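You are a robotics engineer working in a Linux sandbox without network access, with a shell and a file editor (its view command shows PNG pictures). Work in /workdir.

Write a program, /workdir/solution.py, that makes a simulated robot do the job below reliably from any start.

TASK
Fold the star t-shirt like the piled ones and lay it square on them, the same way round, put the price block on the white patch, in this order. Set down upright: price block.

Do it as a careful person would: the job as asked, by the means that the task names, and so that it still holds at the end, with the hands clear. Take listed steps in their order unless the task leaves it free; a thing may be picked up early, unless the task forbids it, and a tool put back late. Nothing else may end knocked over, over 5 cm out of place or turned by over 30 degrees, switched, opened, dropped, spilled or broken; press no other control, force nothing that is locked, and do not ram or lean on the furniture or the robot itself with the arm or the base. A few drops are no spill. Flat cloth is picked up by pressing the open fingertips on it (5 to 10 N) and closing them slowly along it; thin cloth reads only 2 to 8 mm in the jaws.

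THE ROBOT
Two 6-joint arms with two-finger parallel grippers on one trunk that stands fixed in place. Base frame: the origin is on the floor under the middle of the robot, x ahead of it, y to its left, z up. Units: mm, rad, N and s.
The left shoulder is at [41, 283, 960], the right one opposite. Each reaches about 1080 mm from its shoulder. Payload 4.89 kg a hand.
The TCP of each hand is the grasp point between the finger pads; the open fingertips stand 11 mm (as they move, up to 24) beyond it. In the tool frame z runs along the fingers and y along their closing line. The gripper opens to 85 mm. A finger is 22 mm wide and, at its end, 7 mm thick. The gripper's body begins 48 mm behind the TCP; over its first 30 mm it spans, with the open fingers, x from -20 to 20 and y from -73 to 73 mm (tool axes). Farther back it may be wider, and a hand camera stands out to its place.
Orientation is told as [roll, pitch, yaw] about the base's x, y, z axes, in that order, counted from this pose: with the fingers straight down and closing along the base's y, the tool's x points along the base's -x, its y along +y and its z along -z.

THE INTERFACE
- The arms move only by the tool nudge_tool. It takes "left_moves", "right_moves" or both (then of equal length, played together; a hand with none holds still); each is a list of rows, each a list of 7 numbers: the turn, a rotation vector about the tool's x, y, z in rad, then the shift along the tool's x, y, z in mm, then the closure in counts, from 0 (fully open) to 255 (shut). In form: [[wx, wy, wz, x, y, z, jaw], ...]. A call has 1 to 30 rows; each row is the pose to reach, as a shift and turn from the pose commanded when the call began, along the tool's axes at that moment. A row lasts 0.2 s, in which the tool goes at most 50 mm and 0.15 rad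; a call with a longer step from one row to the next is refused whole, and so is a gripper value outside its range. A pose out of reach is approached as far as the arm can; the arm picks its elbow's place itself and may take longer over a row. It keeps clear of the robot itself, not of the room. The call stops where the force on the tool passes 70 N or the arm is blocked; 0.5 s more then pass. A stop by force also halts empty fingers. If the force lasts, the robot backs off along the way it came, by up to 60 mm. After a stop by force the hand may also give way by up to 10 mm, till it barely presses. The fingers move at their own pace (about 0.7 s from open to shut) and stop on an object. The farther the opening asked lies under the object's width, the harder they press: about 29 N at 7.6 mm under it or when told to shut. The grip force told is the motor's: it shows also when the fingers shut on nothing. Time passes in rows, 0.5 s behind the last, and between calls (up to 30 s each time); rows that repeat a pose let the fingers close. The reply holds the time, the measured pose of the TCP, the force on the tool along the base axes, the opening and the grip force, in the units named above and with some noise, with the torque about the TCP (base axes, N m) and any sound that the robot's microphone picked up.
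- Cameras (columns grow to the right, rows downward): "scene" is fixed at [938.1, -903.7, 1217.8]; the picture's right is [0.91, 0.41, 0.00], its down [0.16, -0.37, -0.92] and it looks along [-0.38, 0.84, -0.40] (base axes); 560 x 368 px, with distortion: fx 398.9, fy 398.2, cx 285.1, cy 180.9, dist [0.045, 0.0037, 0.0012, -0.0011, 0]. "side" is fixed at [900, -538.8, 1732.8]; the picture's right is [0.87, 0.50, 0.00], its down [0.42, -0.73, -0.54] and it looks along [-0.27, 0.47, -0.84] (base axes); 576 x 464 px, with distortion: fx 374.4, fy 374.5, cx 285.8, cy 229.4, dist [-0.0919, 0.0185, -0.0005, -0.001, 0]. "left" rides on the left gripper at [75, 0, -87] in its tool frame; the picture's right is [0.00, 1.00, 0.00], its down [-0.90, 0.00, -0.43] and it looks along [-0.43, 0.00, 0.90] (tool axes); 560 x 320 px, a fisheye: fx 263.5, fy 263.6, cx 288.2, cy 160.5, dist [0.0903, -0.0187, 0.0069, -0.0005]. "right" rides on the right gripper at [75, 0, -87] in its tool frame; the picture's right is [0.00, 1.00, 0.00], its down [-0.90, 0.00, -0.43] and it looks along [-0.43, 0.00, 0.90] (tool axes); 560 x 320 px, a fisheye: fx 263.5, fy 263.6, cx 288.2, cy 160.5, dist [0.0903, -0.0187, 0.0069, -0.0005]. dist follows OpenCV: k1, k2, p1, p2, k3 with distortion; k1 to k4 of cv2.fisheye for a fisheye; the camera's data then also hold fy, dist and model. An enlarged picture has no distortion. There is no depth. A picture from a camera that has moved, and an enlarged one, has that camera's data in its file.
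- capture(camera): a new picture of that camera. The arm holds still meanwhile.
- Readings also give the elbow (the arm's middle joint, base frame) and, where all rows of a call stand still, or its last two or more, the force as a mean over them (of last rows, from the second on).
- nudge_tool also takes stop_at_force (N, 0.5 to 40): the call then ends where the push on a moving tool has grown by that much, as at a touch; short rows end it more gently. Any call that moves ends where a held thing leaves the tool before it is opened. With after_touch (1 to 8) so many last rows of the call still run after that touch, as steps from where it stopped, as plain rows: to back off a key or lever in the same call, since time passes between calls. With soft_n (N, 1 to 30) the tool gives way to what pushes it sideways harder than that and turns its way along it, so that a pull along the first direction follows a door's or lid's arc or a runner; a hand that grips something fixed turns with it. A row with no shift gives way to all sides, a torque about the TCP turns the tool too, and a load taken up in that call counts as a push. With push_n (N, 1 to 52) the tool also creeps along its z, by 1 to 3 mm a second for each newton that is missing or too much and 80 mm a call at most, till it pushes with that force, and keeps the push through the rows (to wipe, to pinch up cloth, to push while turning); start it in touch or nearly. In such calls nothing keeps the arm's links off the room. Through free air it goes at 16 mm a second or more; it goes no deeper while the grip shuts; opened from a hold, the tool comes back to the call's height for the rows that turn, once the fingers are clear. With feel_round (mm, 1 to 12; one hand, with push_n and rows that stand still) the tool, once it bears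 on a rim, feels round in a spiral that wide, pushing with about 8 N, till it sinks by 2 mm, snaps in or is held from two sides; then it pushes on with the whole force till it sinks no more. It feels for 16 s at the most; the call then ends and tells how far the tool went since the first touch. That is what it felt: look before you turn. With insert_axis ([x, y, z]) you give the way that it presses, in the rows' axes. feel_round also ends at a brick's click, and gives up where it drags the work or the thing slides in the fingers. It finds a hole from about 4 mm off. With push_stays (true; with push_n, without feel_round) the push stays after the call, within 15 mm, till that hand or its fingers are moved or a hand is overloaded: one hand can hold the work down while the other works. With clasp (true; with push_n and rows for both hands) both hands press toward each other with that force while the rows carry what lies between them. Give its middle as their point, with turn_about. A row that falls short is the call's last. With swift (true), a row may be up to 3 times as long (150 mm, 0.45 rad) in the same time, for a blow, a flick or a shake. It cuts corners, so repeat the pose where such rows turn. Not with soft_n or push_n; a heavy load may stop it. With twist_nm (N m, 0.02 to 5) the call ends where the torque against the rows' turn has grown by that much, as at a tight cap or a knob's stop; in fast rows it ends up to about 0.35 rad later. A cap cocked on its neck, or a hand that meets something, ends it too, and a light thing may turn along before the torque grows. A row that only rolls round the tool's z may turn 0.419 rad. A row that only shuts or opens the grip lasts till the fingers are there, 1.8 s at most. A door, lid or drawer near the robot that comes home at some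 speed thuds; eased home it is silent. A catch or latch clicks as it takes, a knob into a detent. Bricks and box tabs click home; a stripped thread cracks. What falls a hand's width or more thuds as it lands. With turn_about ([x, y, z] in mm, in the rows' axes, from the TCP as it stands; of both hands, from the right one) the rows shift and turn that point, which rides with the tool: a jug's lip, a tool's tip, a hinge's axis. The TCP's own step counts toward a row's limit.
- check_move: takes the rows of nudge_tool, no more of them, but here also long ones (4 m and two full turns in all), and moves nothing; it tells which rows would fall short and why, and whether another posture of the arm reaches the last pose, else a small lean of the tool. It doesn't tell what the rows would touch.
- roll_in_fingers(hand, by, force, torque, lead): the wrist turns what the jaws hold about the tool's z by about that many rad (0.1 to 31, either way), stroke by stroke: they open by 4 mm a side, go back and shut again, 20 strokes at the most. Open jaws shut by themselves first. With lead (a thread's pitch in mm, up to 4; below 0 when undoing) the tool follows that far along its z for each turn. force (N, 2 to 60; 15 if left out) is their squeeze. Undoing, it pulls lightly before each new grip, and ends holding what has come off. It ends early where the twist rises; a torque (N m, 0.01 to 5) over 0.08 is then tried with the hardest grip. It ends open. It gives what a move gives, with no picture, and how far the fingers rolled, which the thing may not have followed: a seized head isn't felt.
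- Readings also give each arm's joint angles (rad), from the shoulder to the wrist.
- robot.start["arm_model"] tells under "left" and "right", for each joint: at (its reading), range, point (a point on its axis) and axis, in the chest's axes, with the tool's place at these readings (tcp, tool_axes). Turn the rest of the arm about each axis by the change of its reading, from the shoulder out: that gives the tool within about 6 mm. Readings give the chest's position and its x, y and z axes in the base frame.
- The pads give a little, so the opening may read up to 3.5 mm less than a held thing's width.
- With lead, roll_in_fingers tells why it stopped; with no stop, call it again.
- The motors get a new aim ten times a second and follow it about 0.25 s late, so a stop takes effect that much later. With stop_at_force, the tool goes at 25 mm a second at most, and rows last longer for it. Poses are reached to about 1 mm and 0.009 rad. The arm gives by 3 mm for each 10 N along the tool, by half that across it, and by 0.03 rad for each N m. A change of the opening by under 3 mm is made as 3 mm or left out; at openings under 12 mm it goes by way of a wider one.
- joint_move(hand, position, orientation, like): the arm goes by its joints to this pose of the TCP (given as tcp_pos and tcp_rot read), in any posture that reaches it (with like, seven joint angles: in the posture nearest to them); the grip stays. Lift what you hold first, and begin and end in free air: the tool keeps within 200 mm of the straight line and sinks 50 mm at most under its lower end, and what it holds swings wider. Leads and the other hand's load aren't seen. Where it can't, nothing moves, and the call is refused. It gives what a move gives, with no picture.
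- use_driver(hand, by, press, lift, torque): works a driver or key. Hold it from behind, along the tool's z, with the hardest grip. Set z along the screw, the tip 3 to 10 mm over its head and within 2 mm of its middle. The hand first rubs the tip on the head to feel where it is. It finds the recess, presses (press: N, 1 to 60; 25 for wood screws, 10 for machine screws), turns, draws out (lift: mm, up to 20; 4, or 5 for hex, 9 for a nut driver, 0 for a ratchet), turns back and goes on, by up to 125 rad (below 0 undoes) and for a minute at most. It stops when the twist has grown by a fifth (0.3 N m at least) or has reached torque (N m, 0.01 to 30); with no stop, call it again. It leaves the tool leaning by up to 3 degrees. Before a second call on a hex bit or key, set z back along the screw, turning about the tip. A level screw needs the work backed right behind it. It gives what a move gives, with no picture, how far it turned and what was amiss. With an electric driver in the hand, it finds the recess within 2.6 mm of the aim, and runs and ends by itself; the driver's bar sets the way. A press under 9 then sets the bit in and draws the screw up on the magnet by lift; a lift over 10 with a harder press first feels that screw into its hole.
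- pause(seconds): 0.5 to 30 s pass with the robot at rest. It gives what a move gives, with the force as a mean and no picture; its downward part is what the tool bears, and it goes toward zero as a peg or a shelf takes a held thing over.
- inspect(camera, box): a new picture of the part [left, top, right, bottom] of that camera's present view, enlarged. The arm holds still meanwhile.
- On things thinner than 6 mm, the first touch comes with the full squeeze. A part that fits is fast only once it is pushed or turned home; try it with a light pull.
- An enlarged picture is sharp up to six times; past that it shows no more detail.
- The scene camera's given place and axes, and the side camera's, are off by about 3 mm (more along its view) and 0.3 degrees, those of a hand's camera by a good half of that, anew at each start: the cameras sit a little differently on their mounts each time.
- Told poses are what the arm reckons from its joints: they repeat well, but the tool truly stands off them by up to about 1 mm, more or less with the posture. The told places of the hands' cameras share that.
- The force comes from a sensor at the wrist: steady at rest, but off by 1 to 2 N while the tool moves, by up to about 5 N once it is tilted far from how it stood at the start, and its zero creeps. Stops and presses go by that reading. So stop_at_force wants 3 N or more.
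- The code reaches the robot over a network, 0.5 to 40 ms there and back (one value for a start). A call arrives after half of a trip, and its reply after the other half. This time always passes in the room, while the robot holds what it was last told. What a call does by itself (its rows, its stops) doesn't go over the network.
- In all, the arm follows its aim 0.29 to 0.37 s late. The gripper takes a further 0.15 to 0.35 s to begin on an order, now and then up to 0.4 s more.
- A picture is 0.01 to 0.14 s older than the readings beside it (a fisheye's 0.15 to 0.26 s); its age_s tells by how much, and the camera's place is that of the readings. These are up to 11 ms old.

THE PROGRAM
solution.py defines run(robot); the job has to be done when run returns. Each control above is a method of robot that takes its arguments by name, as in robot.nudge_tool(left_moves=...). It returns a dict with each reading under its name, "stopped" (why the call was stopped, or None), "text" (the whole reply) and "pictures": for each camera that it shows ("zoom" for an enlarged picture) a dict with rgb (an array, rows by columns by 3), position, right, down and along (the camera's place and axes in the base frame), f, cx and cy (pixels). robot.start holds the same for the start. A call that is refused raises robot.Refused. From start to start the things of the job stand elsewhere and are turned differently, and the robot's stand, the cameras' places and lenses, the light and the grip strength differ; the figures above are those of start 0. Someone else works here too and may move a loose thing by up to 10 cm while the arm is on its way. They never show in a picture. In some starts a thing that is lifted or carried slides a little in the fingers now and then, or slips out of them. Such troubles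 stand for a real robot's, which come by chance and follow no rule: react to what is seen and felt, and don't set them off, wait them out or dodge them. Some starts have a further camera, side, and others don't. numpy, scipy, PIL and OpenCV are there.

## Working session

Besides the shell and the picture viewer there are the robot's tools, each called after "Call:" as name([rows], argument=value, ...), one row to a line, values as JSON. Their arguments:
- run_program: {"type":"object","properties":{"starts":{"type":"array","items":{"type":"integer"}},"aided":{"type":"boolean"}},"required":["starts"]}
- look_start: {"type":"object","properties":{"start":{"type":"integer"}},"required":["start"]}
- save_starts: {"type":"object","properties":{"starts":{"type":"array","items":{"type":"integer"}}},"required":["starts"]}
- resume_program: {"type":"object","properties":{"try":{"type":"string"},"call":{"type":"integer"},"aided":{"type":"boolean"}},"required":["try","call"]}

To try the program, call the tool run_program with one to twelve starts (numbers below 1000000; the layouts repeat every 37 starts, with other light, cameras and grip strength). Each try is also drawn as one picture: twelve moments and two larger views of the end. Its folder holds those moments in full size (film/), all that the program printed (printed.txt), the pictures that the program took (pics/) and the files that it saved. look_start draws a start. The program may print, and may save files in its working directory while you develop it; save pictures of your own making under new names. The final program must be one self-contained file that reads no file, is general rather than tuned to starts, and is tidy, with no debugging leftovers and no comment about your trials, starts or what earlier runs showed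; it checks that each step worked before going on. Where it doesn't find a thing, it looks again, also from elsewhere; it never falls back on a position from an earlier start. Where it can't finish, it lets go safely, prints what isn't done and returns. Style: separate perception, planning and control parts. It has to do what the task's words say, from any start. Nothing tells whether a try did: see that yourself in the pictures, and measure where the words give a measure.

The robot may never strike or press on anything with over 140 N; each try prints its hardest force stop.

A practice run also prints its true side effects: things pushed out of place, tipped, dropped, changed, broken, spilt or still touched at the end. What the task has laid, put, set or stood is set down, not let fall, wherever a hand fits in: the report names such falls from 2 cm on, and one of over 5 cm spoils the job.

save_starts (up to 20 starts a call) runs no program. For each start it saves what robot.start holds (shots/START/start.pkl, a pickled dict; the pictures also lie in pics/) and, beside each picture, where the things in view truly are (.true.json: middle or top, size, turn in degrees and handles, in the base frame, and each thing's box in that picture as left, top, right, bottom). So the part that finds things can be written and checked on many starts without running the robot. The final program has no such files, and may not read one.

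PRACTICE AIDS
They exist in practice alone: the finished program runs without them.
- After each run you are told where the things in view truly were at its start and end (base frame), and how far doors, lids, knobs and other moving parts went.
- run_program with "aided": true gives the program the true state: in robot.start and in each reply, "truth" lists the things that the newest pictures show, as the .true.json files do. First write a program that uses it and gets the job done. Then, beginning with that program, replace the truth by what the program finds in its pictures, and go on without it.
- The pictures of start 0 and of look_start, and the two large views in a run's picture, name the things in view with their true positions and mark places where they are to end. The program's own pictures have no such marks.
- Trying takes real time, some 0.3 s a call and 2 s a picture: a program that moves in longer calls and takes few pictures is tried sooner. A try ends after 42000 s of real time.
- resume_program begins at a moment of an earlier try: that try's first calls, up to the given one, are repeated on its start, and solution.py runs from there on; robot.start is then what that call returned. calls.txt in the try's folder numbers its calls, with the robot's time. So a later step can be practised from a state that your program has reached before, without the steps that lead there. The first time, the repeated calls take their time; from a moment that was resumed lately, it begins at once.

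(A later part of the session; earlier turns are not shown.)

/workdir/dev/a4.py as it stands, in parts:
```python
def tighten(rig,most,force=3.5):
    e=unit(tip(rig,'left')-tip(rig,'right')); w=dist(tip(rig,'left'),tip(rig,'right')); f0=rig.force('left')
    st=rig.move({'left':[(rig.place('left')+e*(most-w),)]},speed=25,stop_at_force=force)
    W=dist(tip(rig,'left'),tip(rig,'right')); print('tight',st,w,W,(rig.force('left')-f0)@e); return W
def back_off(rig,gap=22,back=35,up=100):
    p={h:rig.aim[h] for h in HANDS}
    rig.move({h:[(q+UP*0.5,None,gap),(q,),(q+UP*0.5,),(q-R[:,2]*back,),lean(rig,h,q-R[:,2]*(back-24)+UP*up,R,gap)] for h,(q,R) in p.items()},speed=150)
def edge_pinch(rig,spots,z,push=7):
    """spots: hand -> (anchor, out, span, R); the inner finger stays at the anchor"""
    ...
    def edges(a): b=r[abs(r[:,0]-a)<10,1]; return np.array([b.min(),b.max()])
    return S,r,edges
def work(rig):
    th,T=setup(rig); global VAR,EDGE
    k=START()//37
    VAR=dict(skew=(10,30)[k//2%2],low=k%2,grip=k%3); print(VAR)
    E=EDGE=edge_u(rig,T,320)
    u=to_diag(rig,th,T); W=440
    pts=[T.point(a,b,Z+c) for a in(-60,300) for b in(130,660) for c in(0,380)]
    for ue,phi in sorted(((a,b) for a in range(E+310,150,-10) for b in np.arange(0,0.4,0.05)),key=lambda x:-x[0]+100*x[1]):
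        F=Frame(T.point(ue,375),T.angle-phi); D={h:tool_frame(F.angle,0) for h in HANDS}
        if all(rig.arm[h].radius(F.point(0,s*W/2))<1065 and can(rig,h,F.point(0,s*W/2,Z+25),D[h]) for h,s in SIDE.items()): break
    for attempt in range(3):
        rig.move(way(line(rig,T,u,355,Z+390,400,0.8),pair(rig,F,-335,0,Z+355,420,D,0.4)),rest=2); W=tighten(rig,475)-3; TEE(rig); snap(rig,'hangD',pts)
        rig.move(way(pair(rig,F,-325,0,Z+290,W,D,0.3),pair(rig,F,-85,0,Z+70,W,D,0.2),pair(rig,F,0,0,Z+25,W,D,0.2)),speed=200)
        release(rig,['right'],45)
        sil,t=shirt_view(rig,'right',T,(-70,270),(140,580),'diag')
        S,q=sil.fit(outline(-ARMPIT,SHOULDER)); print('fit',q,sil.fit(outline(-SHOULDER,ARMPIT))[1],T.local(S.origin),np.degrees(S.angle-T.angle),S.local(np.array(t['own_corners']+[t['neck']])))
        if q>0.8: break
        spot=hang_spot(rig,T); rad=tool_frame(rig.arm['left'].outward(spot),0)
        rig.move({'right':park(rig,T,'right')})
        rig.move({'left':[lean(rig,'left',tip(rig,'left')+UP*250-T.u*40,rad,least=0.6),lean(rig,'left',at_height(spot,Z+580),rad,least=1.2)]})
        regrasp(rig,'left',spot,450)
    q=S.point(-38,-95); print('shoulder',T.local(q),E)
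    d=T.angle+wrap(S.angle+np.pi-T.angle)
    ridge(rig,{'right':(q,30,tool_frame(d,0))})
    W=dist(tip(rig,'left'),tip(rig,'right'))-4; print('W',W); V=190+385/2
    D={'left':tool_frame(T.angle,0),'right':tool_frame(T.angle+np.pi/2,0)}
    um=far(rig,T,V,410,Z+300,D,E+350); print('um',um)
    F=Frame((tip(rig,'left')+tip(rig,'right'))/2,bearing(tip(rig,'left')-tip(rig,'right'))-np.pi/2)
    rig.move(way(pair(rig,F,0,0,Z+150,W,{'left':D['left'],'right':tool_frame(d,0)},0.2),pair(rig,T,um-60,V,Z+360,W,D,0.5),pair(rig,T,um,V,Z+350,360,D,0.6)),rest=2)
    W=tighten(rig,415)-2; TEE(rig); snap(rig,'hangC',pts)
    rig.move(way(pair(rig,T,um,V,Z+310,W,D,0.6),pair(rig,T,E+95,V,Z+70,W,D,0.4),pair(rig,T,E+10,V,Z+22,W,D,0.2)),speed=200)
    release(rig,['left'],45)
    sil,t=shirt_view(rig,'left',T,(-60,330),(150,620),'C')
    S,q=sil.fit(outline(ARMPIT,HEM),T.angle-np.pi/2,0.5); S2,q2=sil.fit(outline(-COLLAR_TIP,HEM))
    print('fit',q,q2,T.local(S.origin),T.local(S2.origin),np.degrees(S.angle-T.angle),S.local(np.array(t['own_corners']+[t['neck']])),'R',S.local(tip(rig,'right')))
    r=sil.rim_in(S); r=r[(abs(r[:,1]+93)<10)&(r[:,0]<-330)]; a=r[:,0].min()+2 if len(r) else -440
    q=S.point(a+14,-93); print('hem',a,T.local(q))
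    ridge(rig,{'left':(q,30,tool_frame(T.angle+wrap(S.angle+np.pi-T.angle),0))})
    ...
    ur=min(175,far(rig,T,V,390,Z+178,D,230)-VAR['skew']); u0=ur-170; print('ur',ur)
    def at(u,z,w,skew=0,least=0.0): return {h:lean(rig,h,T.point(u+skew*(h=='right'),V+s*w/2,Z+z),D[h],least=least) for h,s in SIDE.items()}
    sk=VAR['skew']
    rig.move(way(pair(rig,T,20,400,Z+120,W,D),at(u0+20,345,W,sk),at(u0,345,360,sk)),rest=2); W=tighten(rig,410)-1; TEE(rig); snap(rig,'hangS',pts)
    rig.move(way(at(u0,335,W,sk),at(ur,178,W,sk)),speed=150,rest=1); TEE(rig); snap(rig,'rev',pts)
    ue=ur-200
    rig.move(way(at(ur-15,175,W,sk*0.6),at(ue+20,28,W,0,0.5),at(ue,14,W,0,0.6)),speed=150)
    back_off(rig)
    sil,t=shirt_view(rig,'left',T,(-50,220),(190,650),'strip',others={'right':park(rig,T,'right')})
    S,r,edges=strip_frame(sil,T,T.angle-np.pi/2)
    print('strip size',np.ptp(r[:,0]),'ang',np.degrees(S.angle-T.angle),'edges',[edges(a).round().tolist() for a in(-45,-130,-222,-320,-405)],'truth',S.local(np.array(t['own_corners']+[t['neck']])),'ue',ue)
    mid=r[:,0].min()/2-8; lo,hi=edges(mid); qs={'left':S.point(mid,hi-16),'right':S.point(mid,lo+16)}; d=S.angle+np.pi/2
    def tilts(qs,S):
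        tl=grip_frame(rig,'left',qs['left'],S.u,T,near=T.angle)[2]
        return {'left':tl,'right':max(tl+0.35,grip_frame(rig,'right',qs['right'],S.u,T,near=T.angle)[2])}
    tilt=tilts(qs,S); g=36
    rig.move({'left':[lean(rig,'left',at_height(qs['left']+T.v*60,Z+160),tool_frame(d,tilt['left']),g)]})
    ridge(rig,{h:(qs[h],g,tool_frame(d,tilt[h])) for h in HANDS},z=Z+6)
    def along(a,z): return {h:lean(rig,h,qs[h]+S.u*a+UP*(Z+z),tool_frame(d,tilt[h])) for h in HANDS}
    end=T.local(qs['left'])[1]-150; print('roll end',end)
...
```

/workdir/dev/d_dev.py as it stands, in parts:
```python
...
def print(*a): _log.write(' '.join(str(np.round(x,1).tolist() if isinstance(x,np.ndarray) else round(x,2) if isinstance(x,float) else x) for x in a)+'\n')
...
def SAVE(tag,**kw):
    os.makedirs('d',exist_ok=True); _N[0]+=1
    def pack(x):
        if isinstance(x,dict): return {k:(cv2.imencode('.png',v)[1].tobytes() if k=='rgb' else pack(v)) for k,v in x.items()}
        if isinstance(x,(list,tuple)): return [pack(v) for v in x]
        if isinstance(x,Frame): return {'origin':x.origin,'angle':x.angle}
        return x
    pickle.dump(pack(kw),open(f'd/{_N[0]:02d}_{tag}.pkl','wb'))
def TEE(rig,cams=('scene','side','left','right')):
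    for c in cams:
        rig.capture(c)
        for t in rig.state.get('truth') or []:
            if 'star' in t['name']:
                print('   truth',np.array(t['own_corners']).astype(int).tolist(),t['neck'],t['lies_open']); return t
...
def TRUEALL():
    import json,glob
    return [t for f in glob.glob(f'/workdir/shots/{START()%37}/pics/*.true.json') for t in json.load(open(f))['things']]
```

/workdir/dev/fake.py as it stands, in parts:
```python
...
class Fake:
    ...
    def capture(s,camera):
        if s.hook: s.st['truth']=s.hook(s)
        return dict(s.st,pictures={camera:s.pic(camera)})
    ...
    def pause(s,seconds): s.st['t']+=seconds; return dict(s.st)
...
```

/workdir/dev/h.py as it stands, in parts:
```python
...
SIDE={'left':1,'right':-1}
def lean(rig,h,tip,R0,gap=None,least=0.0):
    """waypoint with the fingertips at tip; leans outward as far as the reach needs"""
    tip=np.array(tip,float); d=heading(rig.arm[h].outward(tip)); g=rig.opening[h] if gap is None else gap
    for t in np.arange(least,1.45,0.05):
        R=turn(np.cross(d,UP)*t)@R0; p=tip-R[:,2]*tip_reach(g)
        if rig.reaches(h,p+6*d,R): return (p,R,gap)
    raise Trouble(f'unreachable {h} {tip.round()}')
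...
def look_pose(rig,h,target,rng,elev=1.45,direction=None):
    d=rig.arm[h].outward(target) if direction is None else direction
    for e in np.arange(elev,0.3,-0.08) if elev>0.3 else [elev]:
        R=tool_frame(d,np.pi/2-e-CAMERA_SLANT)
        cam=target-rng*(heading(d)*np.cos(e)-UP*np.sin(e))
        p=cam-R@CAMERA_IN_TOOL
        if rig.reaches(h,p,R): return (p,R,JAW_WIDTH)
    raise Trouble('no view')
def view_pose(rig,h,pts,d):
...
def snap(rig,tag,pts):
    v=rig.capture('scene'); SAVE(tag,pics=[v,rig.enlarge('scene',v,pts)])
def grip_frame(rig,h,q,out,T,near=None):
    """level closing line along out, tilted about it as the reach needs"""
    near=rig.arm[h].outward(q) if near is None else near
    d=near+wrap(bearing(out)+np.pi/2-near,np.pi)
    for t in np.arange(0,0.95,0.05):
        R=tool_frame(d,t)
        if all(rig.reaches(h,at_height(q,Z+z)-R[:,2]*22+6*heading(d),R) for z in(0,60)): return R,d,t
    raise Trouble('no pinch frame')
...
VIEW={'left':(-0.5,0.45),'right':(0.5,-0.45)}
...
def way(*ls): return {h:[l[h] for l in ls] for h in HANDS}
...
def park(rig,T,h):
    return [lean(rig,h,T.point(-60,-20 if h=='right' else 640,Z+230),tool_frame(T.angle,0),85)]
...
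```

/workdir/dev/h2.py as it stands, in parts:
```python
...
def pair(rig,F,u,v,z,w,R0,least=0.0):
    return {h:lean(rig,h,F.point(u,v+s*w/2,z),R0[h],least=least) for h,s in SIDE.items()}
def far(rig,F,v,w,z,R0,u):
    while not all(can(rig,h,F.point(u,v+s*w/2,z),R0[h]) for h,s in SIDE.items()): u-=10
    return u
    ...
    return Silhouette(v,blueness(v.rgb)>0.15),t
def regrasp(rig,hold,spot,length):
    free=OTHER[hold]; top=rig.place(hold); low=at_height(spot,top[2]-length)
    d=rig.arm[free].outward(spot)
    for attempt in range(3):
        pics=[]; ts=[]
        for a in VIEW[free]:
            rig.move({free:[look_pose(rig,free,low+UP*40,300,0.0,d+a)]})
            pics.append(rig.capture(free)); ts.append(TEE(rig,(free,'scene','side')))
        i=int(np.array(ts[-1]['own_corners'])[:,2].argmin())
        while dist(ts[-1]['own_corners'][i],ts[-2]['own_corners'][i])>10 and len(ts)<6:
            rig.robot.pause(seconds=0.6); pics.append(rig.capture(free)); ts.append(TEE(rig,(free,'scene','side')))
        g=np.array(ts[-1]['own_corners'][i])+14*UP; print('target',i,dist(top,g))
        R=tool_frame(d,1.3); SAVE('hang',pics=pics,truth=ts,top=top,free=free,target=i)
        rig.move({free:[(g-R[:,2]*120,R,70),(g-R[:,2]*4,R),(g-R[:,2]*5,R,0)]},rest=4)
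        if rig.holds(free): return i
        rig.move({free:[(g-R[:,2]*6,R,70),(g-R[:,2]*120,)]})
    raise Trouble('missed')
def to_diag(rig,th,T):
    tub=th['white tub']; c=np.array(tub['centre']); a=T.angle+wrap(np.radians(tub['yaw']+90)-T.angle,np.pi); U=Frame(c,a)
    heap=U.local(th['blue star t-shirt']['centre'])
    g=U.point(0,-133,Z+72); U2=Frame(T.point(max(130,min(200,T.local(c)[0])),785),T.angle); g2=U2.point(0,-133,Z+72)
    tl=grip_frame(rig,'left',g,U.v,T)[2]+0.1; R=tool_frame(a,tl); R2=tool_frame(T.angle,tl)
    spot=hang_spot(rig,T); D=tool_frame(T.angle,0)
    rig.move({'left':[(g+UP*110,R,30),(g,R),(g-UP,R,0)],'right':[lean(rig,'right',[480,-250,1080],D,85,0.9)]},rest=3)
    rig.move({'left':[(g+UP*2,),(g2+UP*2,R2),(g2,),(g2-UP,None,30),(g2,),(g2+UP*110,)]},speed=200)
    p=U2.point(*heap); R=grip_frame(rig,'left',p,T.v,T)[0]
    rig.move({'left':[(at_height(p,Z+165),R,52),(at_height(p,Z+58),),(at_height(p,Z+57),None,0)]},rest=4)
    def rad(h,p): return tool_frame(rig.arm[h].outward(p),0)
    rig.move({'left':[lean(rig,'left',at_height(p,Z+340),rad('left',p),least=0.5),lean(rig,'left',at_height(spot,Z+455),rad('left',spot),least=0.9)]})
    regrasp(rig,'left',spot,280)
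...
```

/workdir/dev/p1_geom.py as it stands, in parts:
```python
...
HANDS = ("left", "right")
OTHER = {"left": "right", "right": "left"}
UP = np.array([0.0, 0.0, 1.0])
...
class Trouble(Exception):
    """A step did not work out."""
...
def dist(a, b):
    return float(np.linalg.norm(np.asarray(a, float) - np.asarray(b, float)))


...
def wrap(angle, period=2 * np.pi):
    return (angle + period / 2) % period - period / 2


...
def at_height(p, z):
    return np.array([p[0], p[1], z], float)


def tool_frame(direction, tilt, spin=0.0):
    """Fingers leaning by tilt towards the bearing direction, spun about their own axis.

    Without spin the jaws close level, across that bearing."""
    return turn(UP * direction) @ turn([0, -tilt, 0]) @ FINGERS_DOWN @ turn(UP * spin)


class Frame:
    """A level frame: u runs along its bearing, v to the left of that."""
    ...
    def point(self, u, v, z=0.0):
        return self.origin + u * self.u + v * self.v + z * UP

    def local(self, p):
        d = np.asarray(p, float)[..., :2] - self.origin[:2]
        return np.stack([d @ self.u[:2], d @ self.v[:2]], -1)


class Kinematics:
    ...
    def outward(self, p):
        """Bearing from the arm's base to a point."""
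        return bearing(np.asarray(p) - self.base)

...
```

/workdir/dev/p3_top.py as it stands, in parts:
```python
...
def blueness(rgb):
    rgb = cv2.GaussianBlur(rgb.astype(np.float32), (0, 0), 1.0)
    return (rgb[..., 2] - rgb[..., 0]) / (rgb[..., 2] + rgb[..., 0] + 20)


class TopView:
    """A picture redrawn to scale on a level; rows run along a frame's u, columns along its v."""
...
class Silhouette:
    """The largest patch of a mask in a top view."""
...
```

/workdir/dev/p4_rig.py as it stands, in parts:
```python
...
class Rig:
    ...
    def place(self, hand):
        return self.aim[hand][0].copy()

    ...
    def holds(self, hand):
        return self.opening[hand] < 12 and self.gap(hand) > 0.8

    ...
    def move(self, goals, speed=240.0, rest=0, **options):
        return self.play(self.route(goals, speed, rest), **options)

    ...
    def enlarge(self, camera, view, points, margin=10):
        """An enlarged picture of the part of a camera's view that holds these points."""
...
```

View /workdir/tmp/s.jpg

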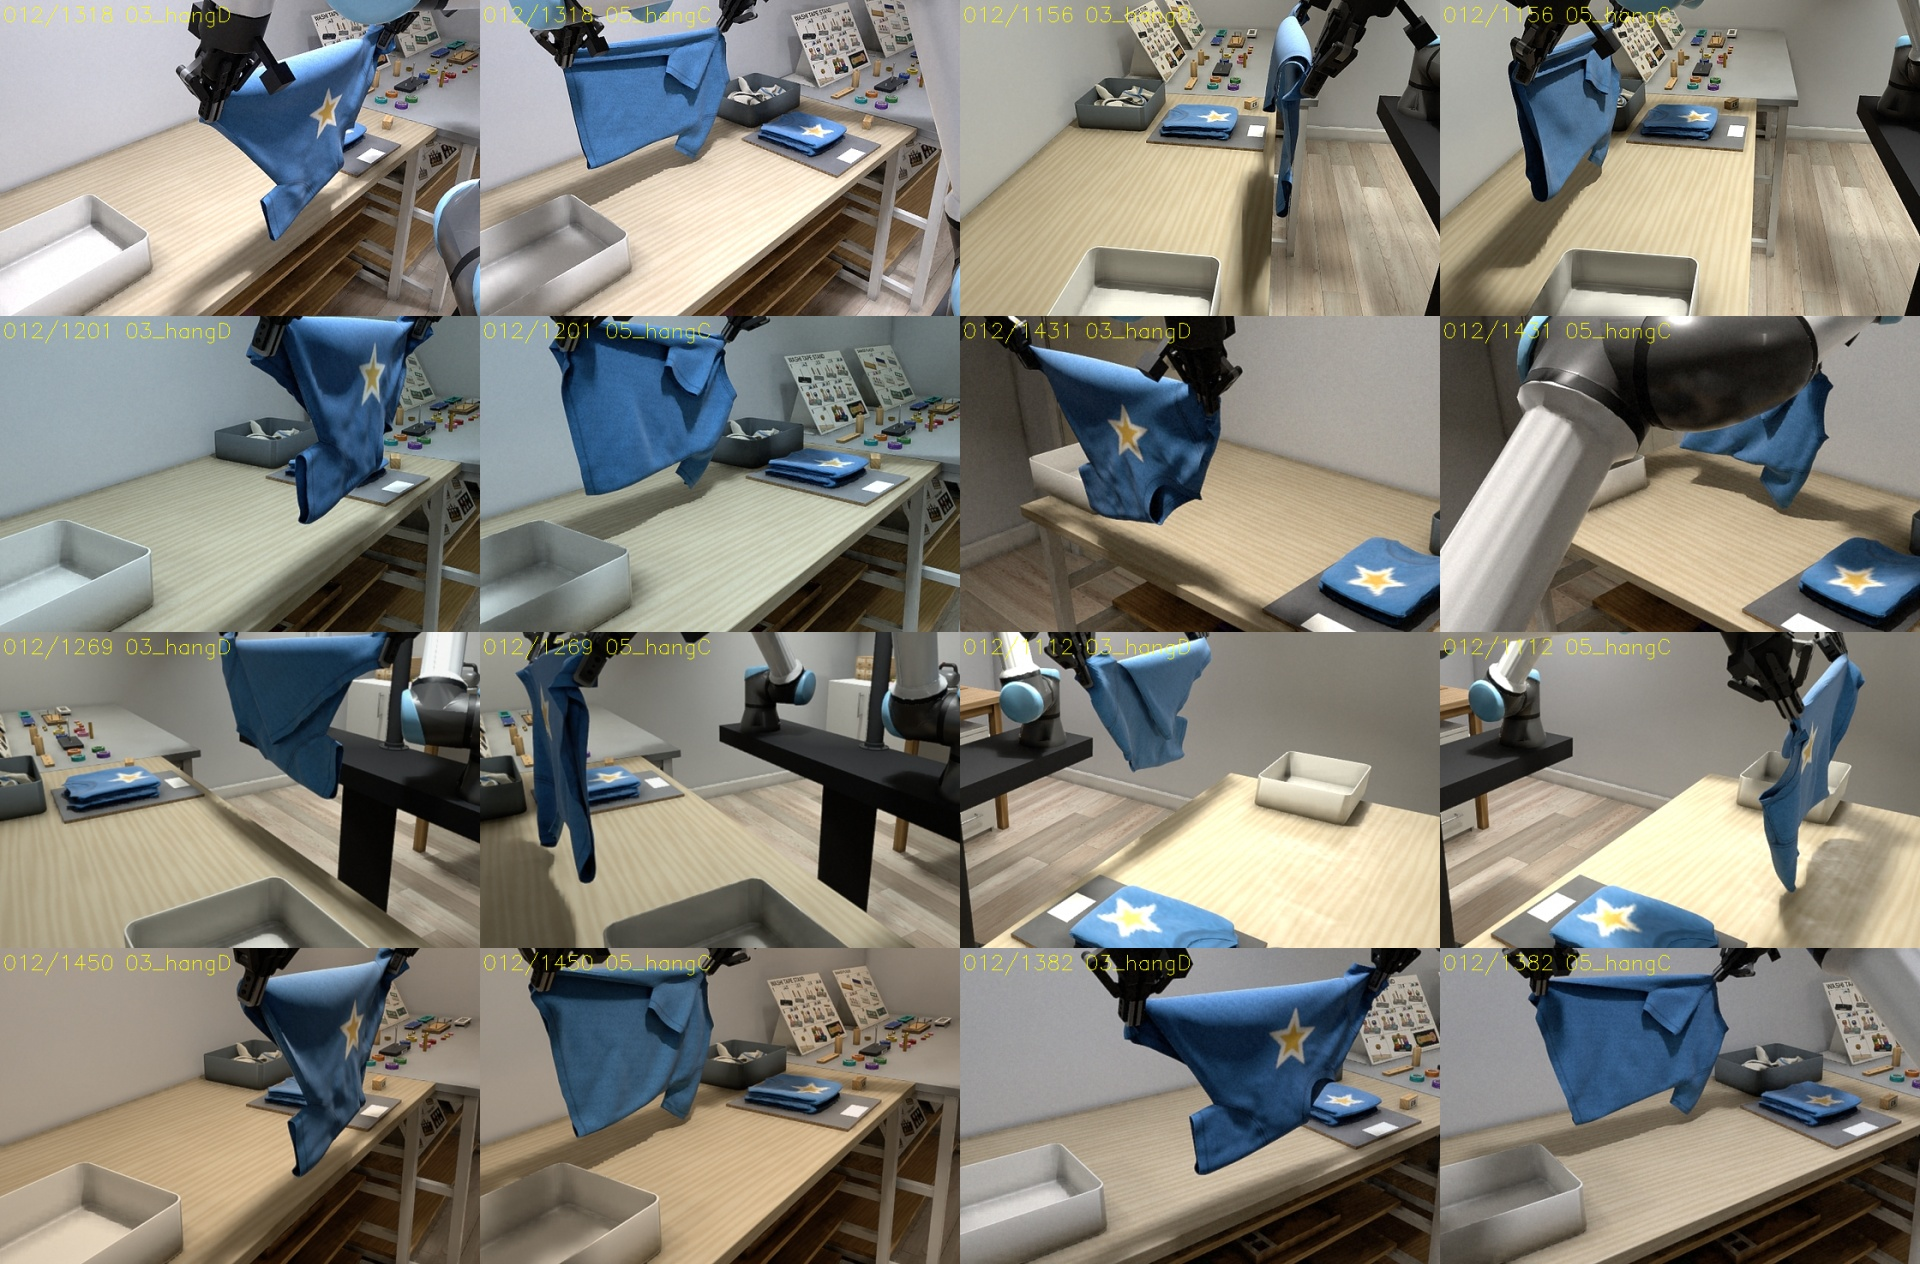

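```bash
cd /workdir/dev; python3 - <<'E'
s=open('a4.py').read()
head=s[:s.index('def work(rig):')]
body='''def regrasp(rig,hold,spot,length):
    free=OTHER[hold]; top=rig.place(hold); low=at_height(spot,top[2]-length)
    d=rig.arm[free].outward(spot)
    for attempt in range(3):
        pics=[]; ts=[]
        for a in VIEW[free]:
            rig.move({free:[look_pose(rig,free,low+UP*40,300,0.0,d+a)]})
            pics.append(rig.capture(free)); ts.append(TEE(rig,(free,'scene','side')))
        i=int(np.array(ts[-1]['own_corners'])[:,2].argmin())
        while dist(ts[-1]['own_corners'][i],ts[-2]['own_corners'][i])>10 and len(ts)<6:
            rig.robot.pause(seconds=0.6); pics.append(rig.capture(free)); ts.append(TEE(rig,(free,'scene','side')))
        g=np.array(ts[-1]['own_corners'][i])+14*UP; print('target',i,dist(top,g))
        R=tool_frame(d,1.3); SAVE('hang',pics=pics,truth=ts,top=top,free=free,target=i)
        rig.move({free:[(g-R[:,2]*110-UP*45,R,80),(g+R[:,2]*2-UP*28,R),(g+R[:,2]*2,R),(g-R[:,2]*3,R,0)]},rest=4)
        if rig.holds(free): return i
        rig.move({free:[(g-R[:,2]*6,R,70),(g-R[:,2]*120,)]})
    raise Trouble('missed')
def shirt_view(rig,h,T,ur,vr,tag,others={},z=Z):
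    pts=[T.point(a,b,z) for a in ur for b in vr]
    try: rig.move({h:[view_pose(rig,h,pts,T.angle)],**others},rest=1)
    except Trouble as e: print('VIEW SHORT',e)
    pic=rig.capture(h); t=[x for x in rig.state['truth'] if 'star' in x['name']]
    zm=rig.enlarge(h,pic,pts,25)
    t=t[0] if t else TEE(rig)
    print(tag,np.round(T.local(np.array(t['own_corners']+[t['neck']]))).astype(int).tolist(),np.array(t['own_corners'])[:,2]-Z,t['lies_open'],'top',t['top_z']-Z)
    SAVE(tag,pics=[pic,zm],truth=t,T=T)
    v=TopView(zm,T,(ur[0]-25,ur[1]+25),(vr[0]-15,vr[1]+25),z+5)
    return Silhouette(v,blueness(v.rgb)>0.15),t
'''
w=s[s.index('def work(rig):'):]
w=w.replace("VAR=dict(skew=(10,30)[k//2%2],low=k%2,grip=k%3)","VAR=dict(skew=20,zl=(145,165)[k%2],inset=(18,30)[k//2%2])")
w=w.replace("rest=2); W=tighten(rig,475)-3; TEE(rig); snap(rig,'hangD',pts)","rest=1); W=450")
w=w.replace("pair(rig,T,um,V,Z+350,360,D,0.6)),rest=2)\n    W=tighten(rig,415)-2; TEE(rig); snap(rig,'hangC',pts)","pair(rig,T,um,V,Z+350,402,D,0.6)),rest=3); W=402")
w=w.replace("V=445","V=385")
a=w.index("    def at(u,z,w,skew=0"); b=w.index("    sil,t=shirt_view(rig,'left',T,(-50,220),(190,650)")
w=w[:a]+'''    def at(u,z,w,skew=0,least=0.0,zl=None): return {h:lean(rig,h,T.point(u+skew*(h=='right'),V+s*w/2,Z+(zl if zl and h=='left' else z)),D[h],least=least) for h,s in SIDE.items()}
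    sk=VAR['skew']
    rig.move(way(pair(rig,T,20,385,Z+120,W,D),at(u0+20,345,W,sk),at(u0,345,404,sk)),rest=3); W=404
    rig.move(way(at(u0,335,W,sk),at(ur,172,W,sk,zl=VAR['zl'])),speed=150,rest=1)
    ue=ur-195
    rig.move(way(at(ur-25,165,W,sk*0.6,zl=VAR['zl']-10),at(ue+25,28,W,0,0.3),at(ue,14,W,0,0.4)),speed=150)
    back_off(rig)
'''+w[b:].replace("(190,650)","(135,590)")
a=w.index("    mid=r[:,0].min()/2-8")
w=w[:a]+'''    lo,hi=edges(-60); d=S.angle+np.pi/2; g=44; qs={}; off=edges(-120).mean(); Ls=np.ptp(r[:,0])
    for h,b in(('left',hi-VAR['inset']),('right',lo+VAR['inset'])):
        a=r[abs(r[:,1]-b)<8,0].max(); qs[h]=[a,b]
    a=min(x[0] for x in qs.values())+6-g; print('rims',qs)
    span={h:qs[h][0]+6-a for h in HANDS}; qs={h:S.point(a,qs[h][1]) for h in HANDS}
    tl=grip_frame(rig,'left',qs['left'],S.u,T,near=T.angle)[2]
    tilt={'left':tl,'right':max(tl+0.35,grip_frame(rig,'right',qs['right'],S.u,T,near=T.angle)[2])}
    rig.move({'left':[lean(rig,'left',at_height(qs['left']+T.v*60,Z+160),tool_frame(d,tilt['left']),g)]})
    edge_pinch(rig,{h:(qs[h],S.u,span[h],tool_frame(d,tilt[h])) for h in HANDS},Z+5)
    W=dist(*qs.values()); m=(qs['left']+qs['right'])/2; free=432+a; off=S.local(m)[1]-off; print('W',W,'a',a,'off',off)
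    pile=max((x for x in TRUEALL() if x['name'].startswith('folded')),key=lambda x:x['centre'][2]); P=Frame(pile['centre'],T.angle+wrap(np.radians(pile['yaw']+90)-T.angle,np.pi)); top=788
    def held(F,u,z,least=0.0,s=1,v=0): return pair(rig,F,u,v,z,W,{h:tool_frame(F.angle+np.pi/2,tilt[h]*(1-s)+0.15*s*(h=='right')) for h in HANDS},least)
    a0=S.angle; rows=[held(Frame(m,a0),u,Z+z,s=0) for u,z in((-5,50),(-50,170),(-80,300))]; m=Frame(m,a0).point(-80,0)
    D={h:tool_frame(P.angle+np.pi/2,0) for h in HANDS}; H=top+free+25
    uh=far(rig,P,off,W,H,D,105); n=110+a; n2=far(rig,P,off,W,top+25,D,n); print('hem at',uh,'end at',n,n2)
    for s in np.arange(1,7)/6: rows.append(held(Frame(m+s*(P.point(uh,off)-m),a0+s*wrap(P.angle-a0)),0,min(H,Z+300+s*600),s=s))
    rig.move(way(*rows),speed=180,rest=5); TEE(rig)
    pts=[P.point(a,b,Z+c) for a in(-130,160) for b in(-130,130) for c in(0,500)]; snap(rig,'over',pts)
    pts=[P.point(a,b,Z+c) for a in(-160,130) for b in(-130,130) for c in(0,300)]
    rig.move(way(held(P,uh,top+free,v=off),held(P,-110,top+215+a+35,v=off)),speed=150,rest=1); TEE(rig); snap(rig,'rev',pts)
    c=n+110
    rig.move(way(*[held(P,min(n2,-110+c*np.sin(x)),top+12+c*np.cos(x)*0.97,v=off) for x in(0.35,0.7,1.05,1.35)],held(P,n2,top+25,v=off)),speed=150); TEE(rig); snap(rig,'laid',pts)
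    back_off(rig,26,45)
    sil,t=shirt_view(rig,'right',P,(-140,140),(-120,120),'piled',z=top+10,others={'left':park(rig,T,'left')}); print('piled',P.local(np.array(t['corners'])),[(x['centre'],x['yaw']) for x in rig.state['truth'] if 'folded' in x['name']],pile['centre'])
    snap(rig,'end',[P.point(a,b,Z+c) for a in(-130,130) for b in(-110,110) for c in(0,80)])
'''
open('a5.py','w').write(head+body+w)
E
./build.sh p1_geom.py p2_cam.py p3_top.py p4_rig.py d_dev.py h.py h2.py a5.py; cat fake.py fake_sil.py; python3 -c "print([l+37*(42+i) for i,l in enumerate([2,9,17,4,11,23,5,13,25,7,16,26])])"
```

```text
built
"""kinematic stub: runs solution.py without cloth, to catch code errors and unreachable rows"""
import sys,os,pickle,numpy as np,json,glob
from scipy.spatial.transform import Rotation
FD=np.diag([-1.,1,-1])
class Refused(Exception): pass
class Fake:
    Refused=Refused
    def __init__(s,i,ns):
        s.start=pickle.load(open(f'/workdir/shots/{i%37}/start.pkl','rb')); s.st={k:v for k,v in s.start.items() if k not in('pictures','arm_model')}
        s.ns=ns; s.st['stopped']=None
        s.kin={h:ns['Kinematics'](s.start['arm_model'][h],np.array(s.start['chest position'])) for h in('left','right')}
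        s.pose={h:(np.array(s.st[h+'_tcp_pos'],float),Rotation.from_euler('xyz',s.st[h+'_tcp_rot']).as_matrix()@FD) for h in s.kin}
        s.bad=[]; s.hook=None
    def nudge_tool(s,left_moves=None,right_moves=None,swift=False,**o):
        for h,m in(('left',left_moves),('right',right_moves)):
            if m is None: continue
            assert 1<=len(m)<=30
            p0,R0=s.pose[h]; pp,Rp=p0,R0
            if 'stop_at_force' in o: m=m[:max(1,len(m)//2)]
            for r in m:
                p=p0+R0@np.array(r[3:6]); R=R0@Rotation.from_rotvec(r[:3]).as_matrix()
                rv=Rotation.from_matrix(Rp.T@R).as_rotvec(); a=np.linalg.norm(rv); k=3 if swift else 1
                roll=np.linalg.norm(rv[:2])<1e-3 and np.linalg.norm(p-pp)<1e-3
                assert np.linalg.norm(p-pp)<=50*k+1e-6 and a<=(0.419 if roll else 0.15*k)+1e-6,(h,np.linalg.norm(p-pp),a)
                if s.kin[h].solve(p,R) is None: s.bad.append((round(s.st['t'],1),h,p.round().tolist()))
                pp,Rp=p,R
            s.pose[h]=(p,R); s.st[h+'_tcp_pos']=p.tolist(); s.st[h+'_tcp_rot']=Rotation.from_matrix(R@FD).as_euler('xyz').tolist()
            s.st[h+'_finger_gap']=max(2.5,85*(1-r[6]/255)); n=len(m)
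        s.st['t']=round(s.st['t']+0.2*n+0.5,1); return dict(s.st)
    def pic(s,camera):
        p=dict(s.start['pictures'].get(camera) or s.start['pictures']['scene'])
        if camera in s.pose:
            q,R=s.pose[camera]; p.update(position=q+R@[75,0,-87],right=R@[0,1,0],down=R@[-.9,0,-.43],along=R@[-.43,0,.9])
        return p
    def capture(s,camera):
        if s.hook: s.st['truth']=s.hook(s)
        return dict(s.st,pictures={camera:s.pic(camera)})
    def inspect(s,camera,box): return dict(s.st,pictures={'zoom':s.pic(camera)})
    def pause(s,seconds): s.st['t']+=seconds; return dict(s.st)
def hook(s):
    th,T=s.ns['setup'](None); E=s.ns['EDGE']; s.n=getattr(s,'n',0)
    held=[h for h in s.pose if s.st[h+'_finger_gap']<5]
    hi=[h for h in held if s.pose[h][0][2]>1150]
    neck=T.point(E+400,325,741); cs=[T.point(a,325+b,750).tolist() for a in(E-26,E+200) for b in(-95,95)]
    if len(hi)==1:
        p=s.pose[hi[0]][0]; L=p[2]-740-180 if p[2]<1250 else 450
        oc=[p-[0,30,L-50],p-[0,-30,L-60],p-[10,10,L-20],p-[0,0,L]]
    elif held==['right']: p=s.pose['right'][0]; oc=[p,p,at_h(p+[269,340,0]),at_h(p)]
    else: oc=[T.point(E,325+159,741),T.point(E,325-159,741),T.point(E+295,547,741),T.point(E+295,103,741)]
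    return [dict(name='star',own_corners=[list(x) for x in oc],neck=list(neck),lies_open=1,top_z=750.,corners=cs)]
def at_h(p): return np.array([p[0],p[1],741])
if __name__=='__main__':
    for i in map(int,sys.argv[1:]):
        d=f'/workdir/tmp/fake/x_start{i}'; os.makedirs(d,exist_ok=True); os.chdir(d)
        ns={}; exec(compile(open('/workdir/solution.py').read(),'solution.py','exec'),ns)
        ns['SAVE']=lambda *a,**k:None
        exec(open('/workdir/dev/fake_sil.py').read(),ns)
        r=Fake(i,ns); r.hook=hook; ns['run'](r)
        log=open('log.txt').read()
        print(i,'t',r.st['t'],'bad',len(r.bad),r.bad[:3],log[log.index('File')-20:][-400:] if 'File' in log else '')

_sv=shirt_view; _Sil=Silhouette
def shirt_view(rig,h,T,ur,vr,tag,others={},z=Z):
    global Silhouette
    def make(v,mask):
        half=np.array([complex(*p) for p in HALF_OUTLINE]); o=np.r_[half[:0:-1].conj(),half]
        if tag=='diag':
            o=o[:19]; o[0]=o[1]; a=np.exp(-1j*np.radians(141)); o=(o-(-426-150j))*a+complex(*T.local(tip(rig,'left')))
        elif tag=='C': o=(o-(-38-95j))*-1j+complex(*T.local(tip(rig,'right')))
        elif tag=='strip': o=(o.real+1j*np.clip(o.imag,-95,95))*-1j+complex(85,215)
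        elif tag=='packet': o=(np.maximum(o.real,-229)+1j*np.clip(o.imag,-95,95))*1j+complex(85,365)
        else: o=np.array([-114-95j,114-95j,114+95j,-114+95j])
        m=np.zeros(v.u.shape,np.uint8); cv2.fillPoly(m,[np.c_[(o.imag-v.v[0,0])/v.step,(o.real-v.u[0,0])/v.step].astype(np.int32)],1)
        return _Sil(v,m>0)
    Silhouette=make
    return _sv(rig,h,T,ur,vr,tag,others,z)
[1556, 1600, 1645, 1669, 1713, 1762, 1781, 1826, 1875, 1894, 1940, 1987]
```

```bash
cd /workdir; sed -i 's/complex(85,215)/complex(75,160)/' dev/fake_sil.py; python3 dev/fake.py 1556 1600 1645 1669 1713 1762 1781 1826 1875 1894 1940 1987; grep -h 'hem at' tmp/fake/x_start{1556,1600,1645,1669,1713,1762,1781,1826,1875,1894,1940,1987}/log.txt
```

```text
1556 t 104.0 bad 0 [] 
1600 t 104.8 bad 0 [] 
1645 t 104.2 bad 0 [] 
1669 t 103.2 bad 1 [(79.1, 'left', [849.0, -84.0, 835.0])] 
1713 t 105.0 bad 0 [] 
1762 t 104.8 bad 0 [] 
1781 t 103.4 bad 0 [] 
1826 t 103.6 bad 0 [] 
1875 t 104.6 bad 0 [] 
1894 t 104.4 bad 0 [] 
1940 t 104.4 bad 0 [] 
1987 t 103.2 bad 0 [] 
hem at 105 end at 68.41 68.41
hem at 105 end at 68.41 68.41
hem at 105 end at 59.53 59.53
hem at 75 end at 59.53 59.53
hem at 105 end at 68.41 68.41
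hem at 105 end at 68.41 68.41
hem at 95 end at 59.53 59.53
hem at 105 end at 59.53 59.53
hem at 105 end at 68.41 68.41
hem at 105 end at 68.41 68.41
hem at 105 end at 59.53 59.53
hem at 75 end at 59.53 59.53
```

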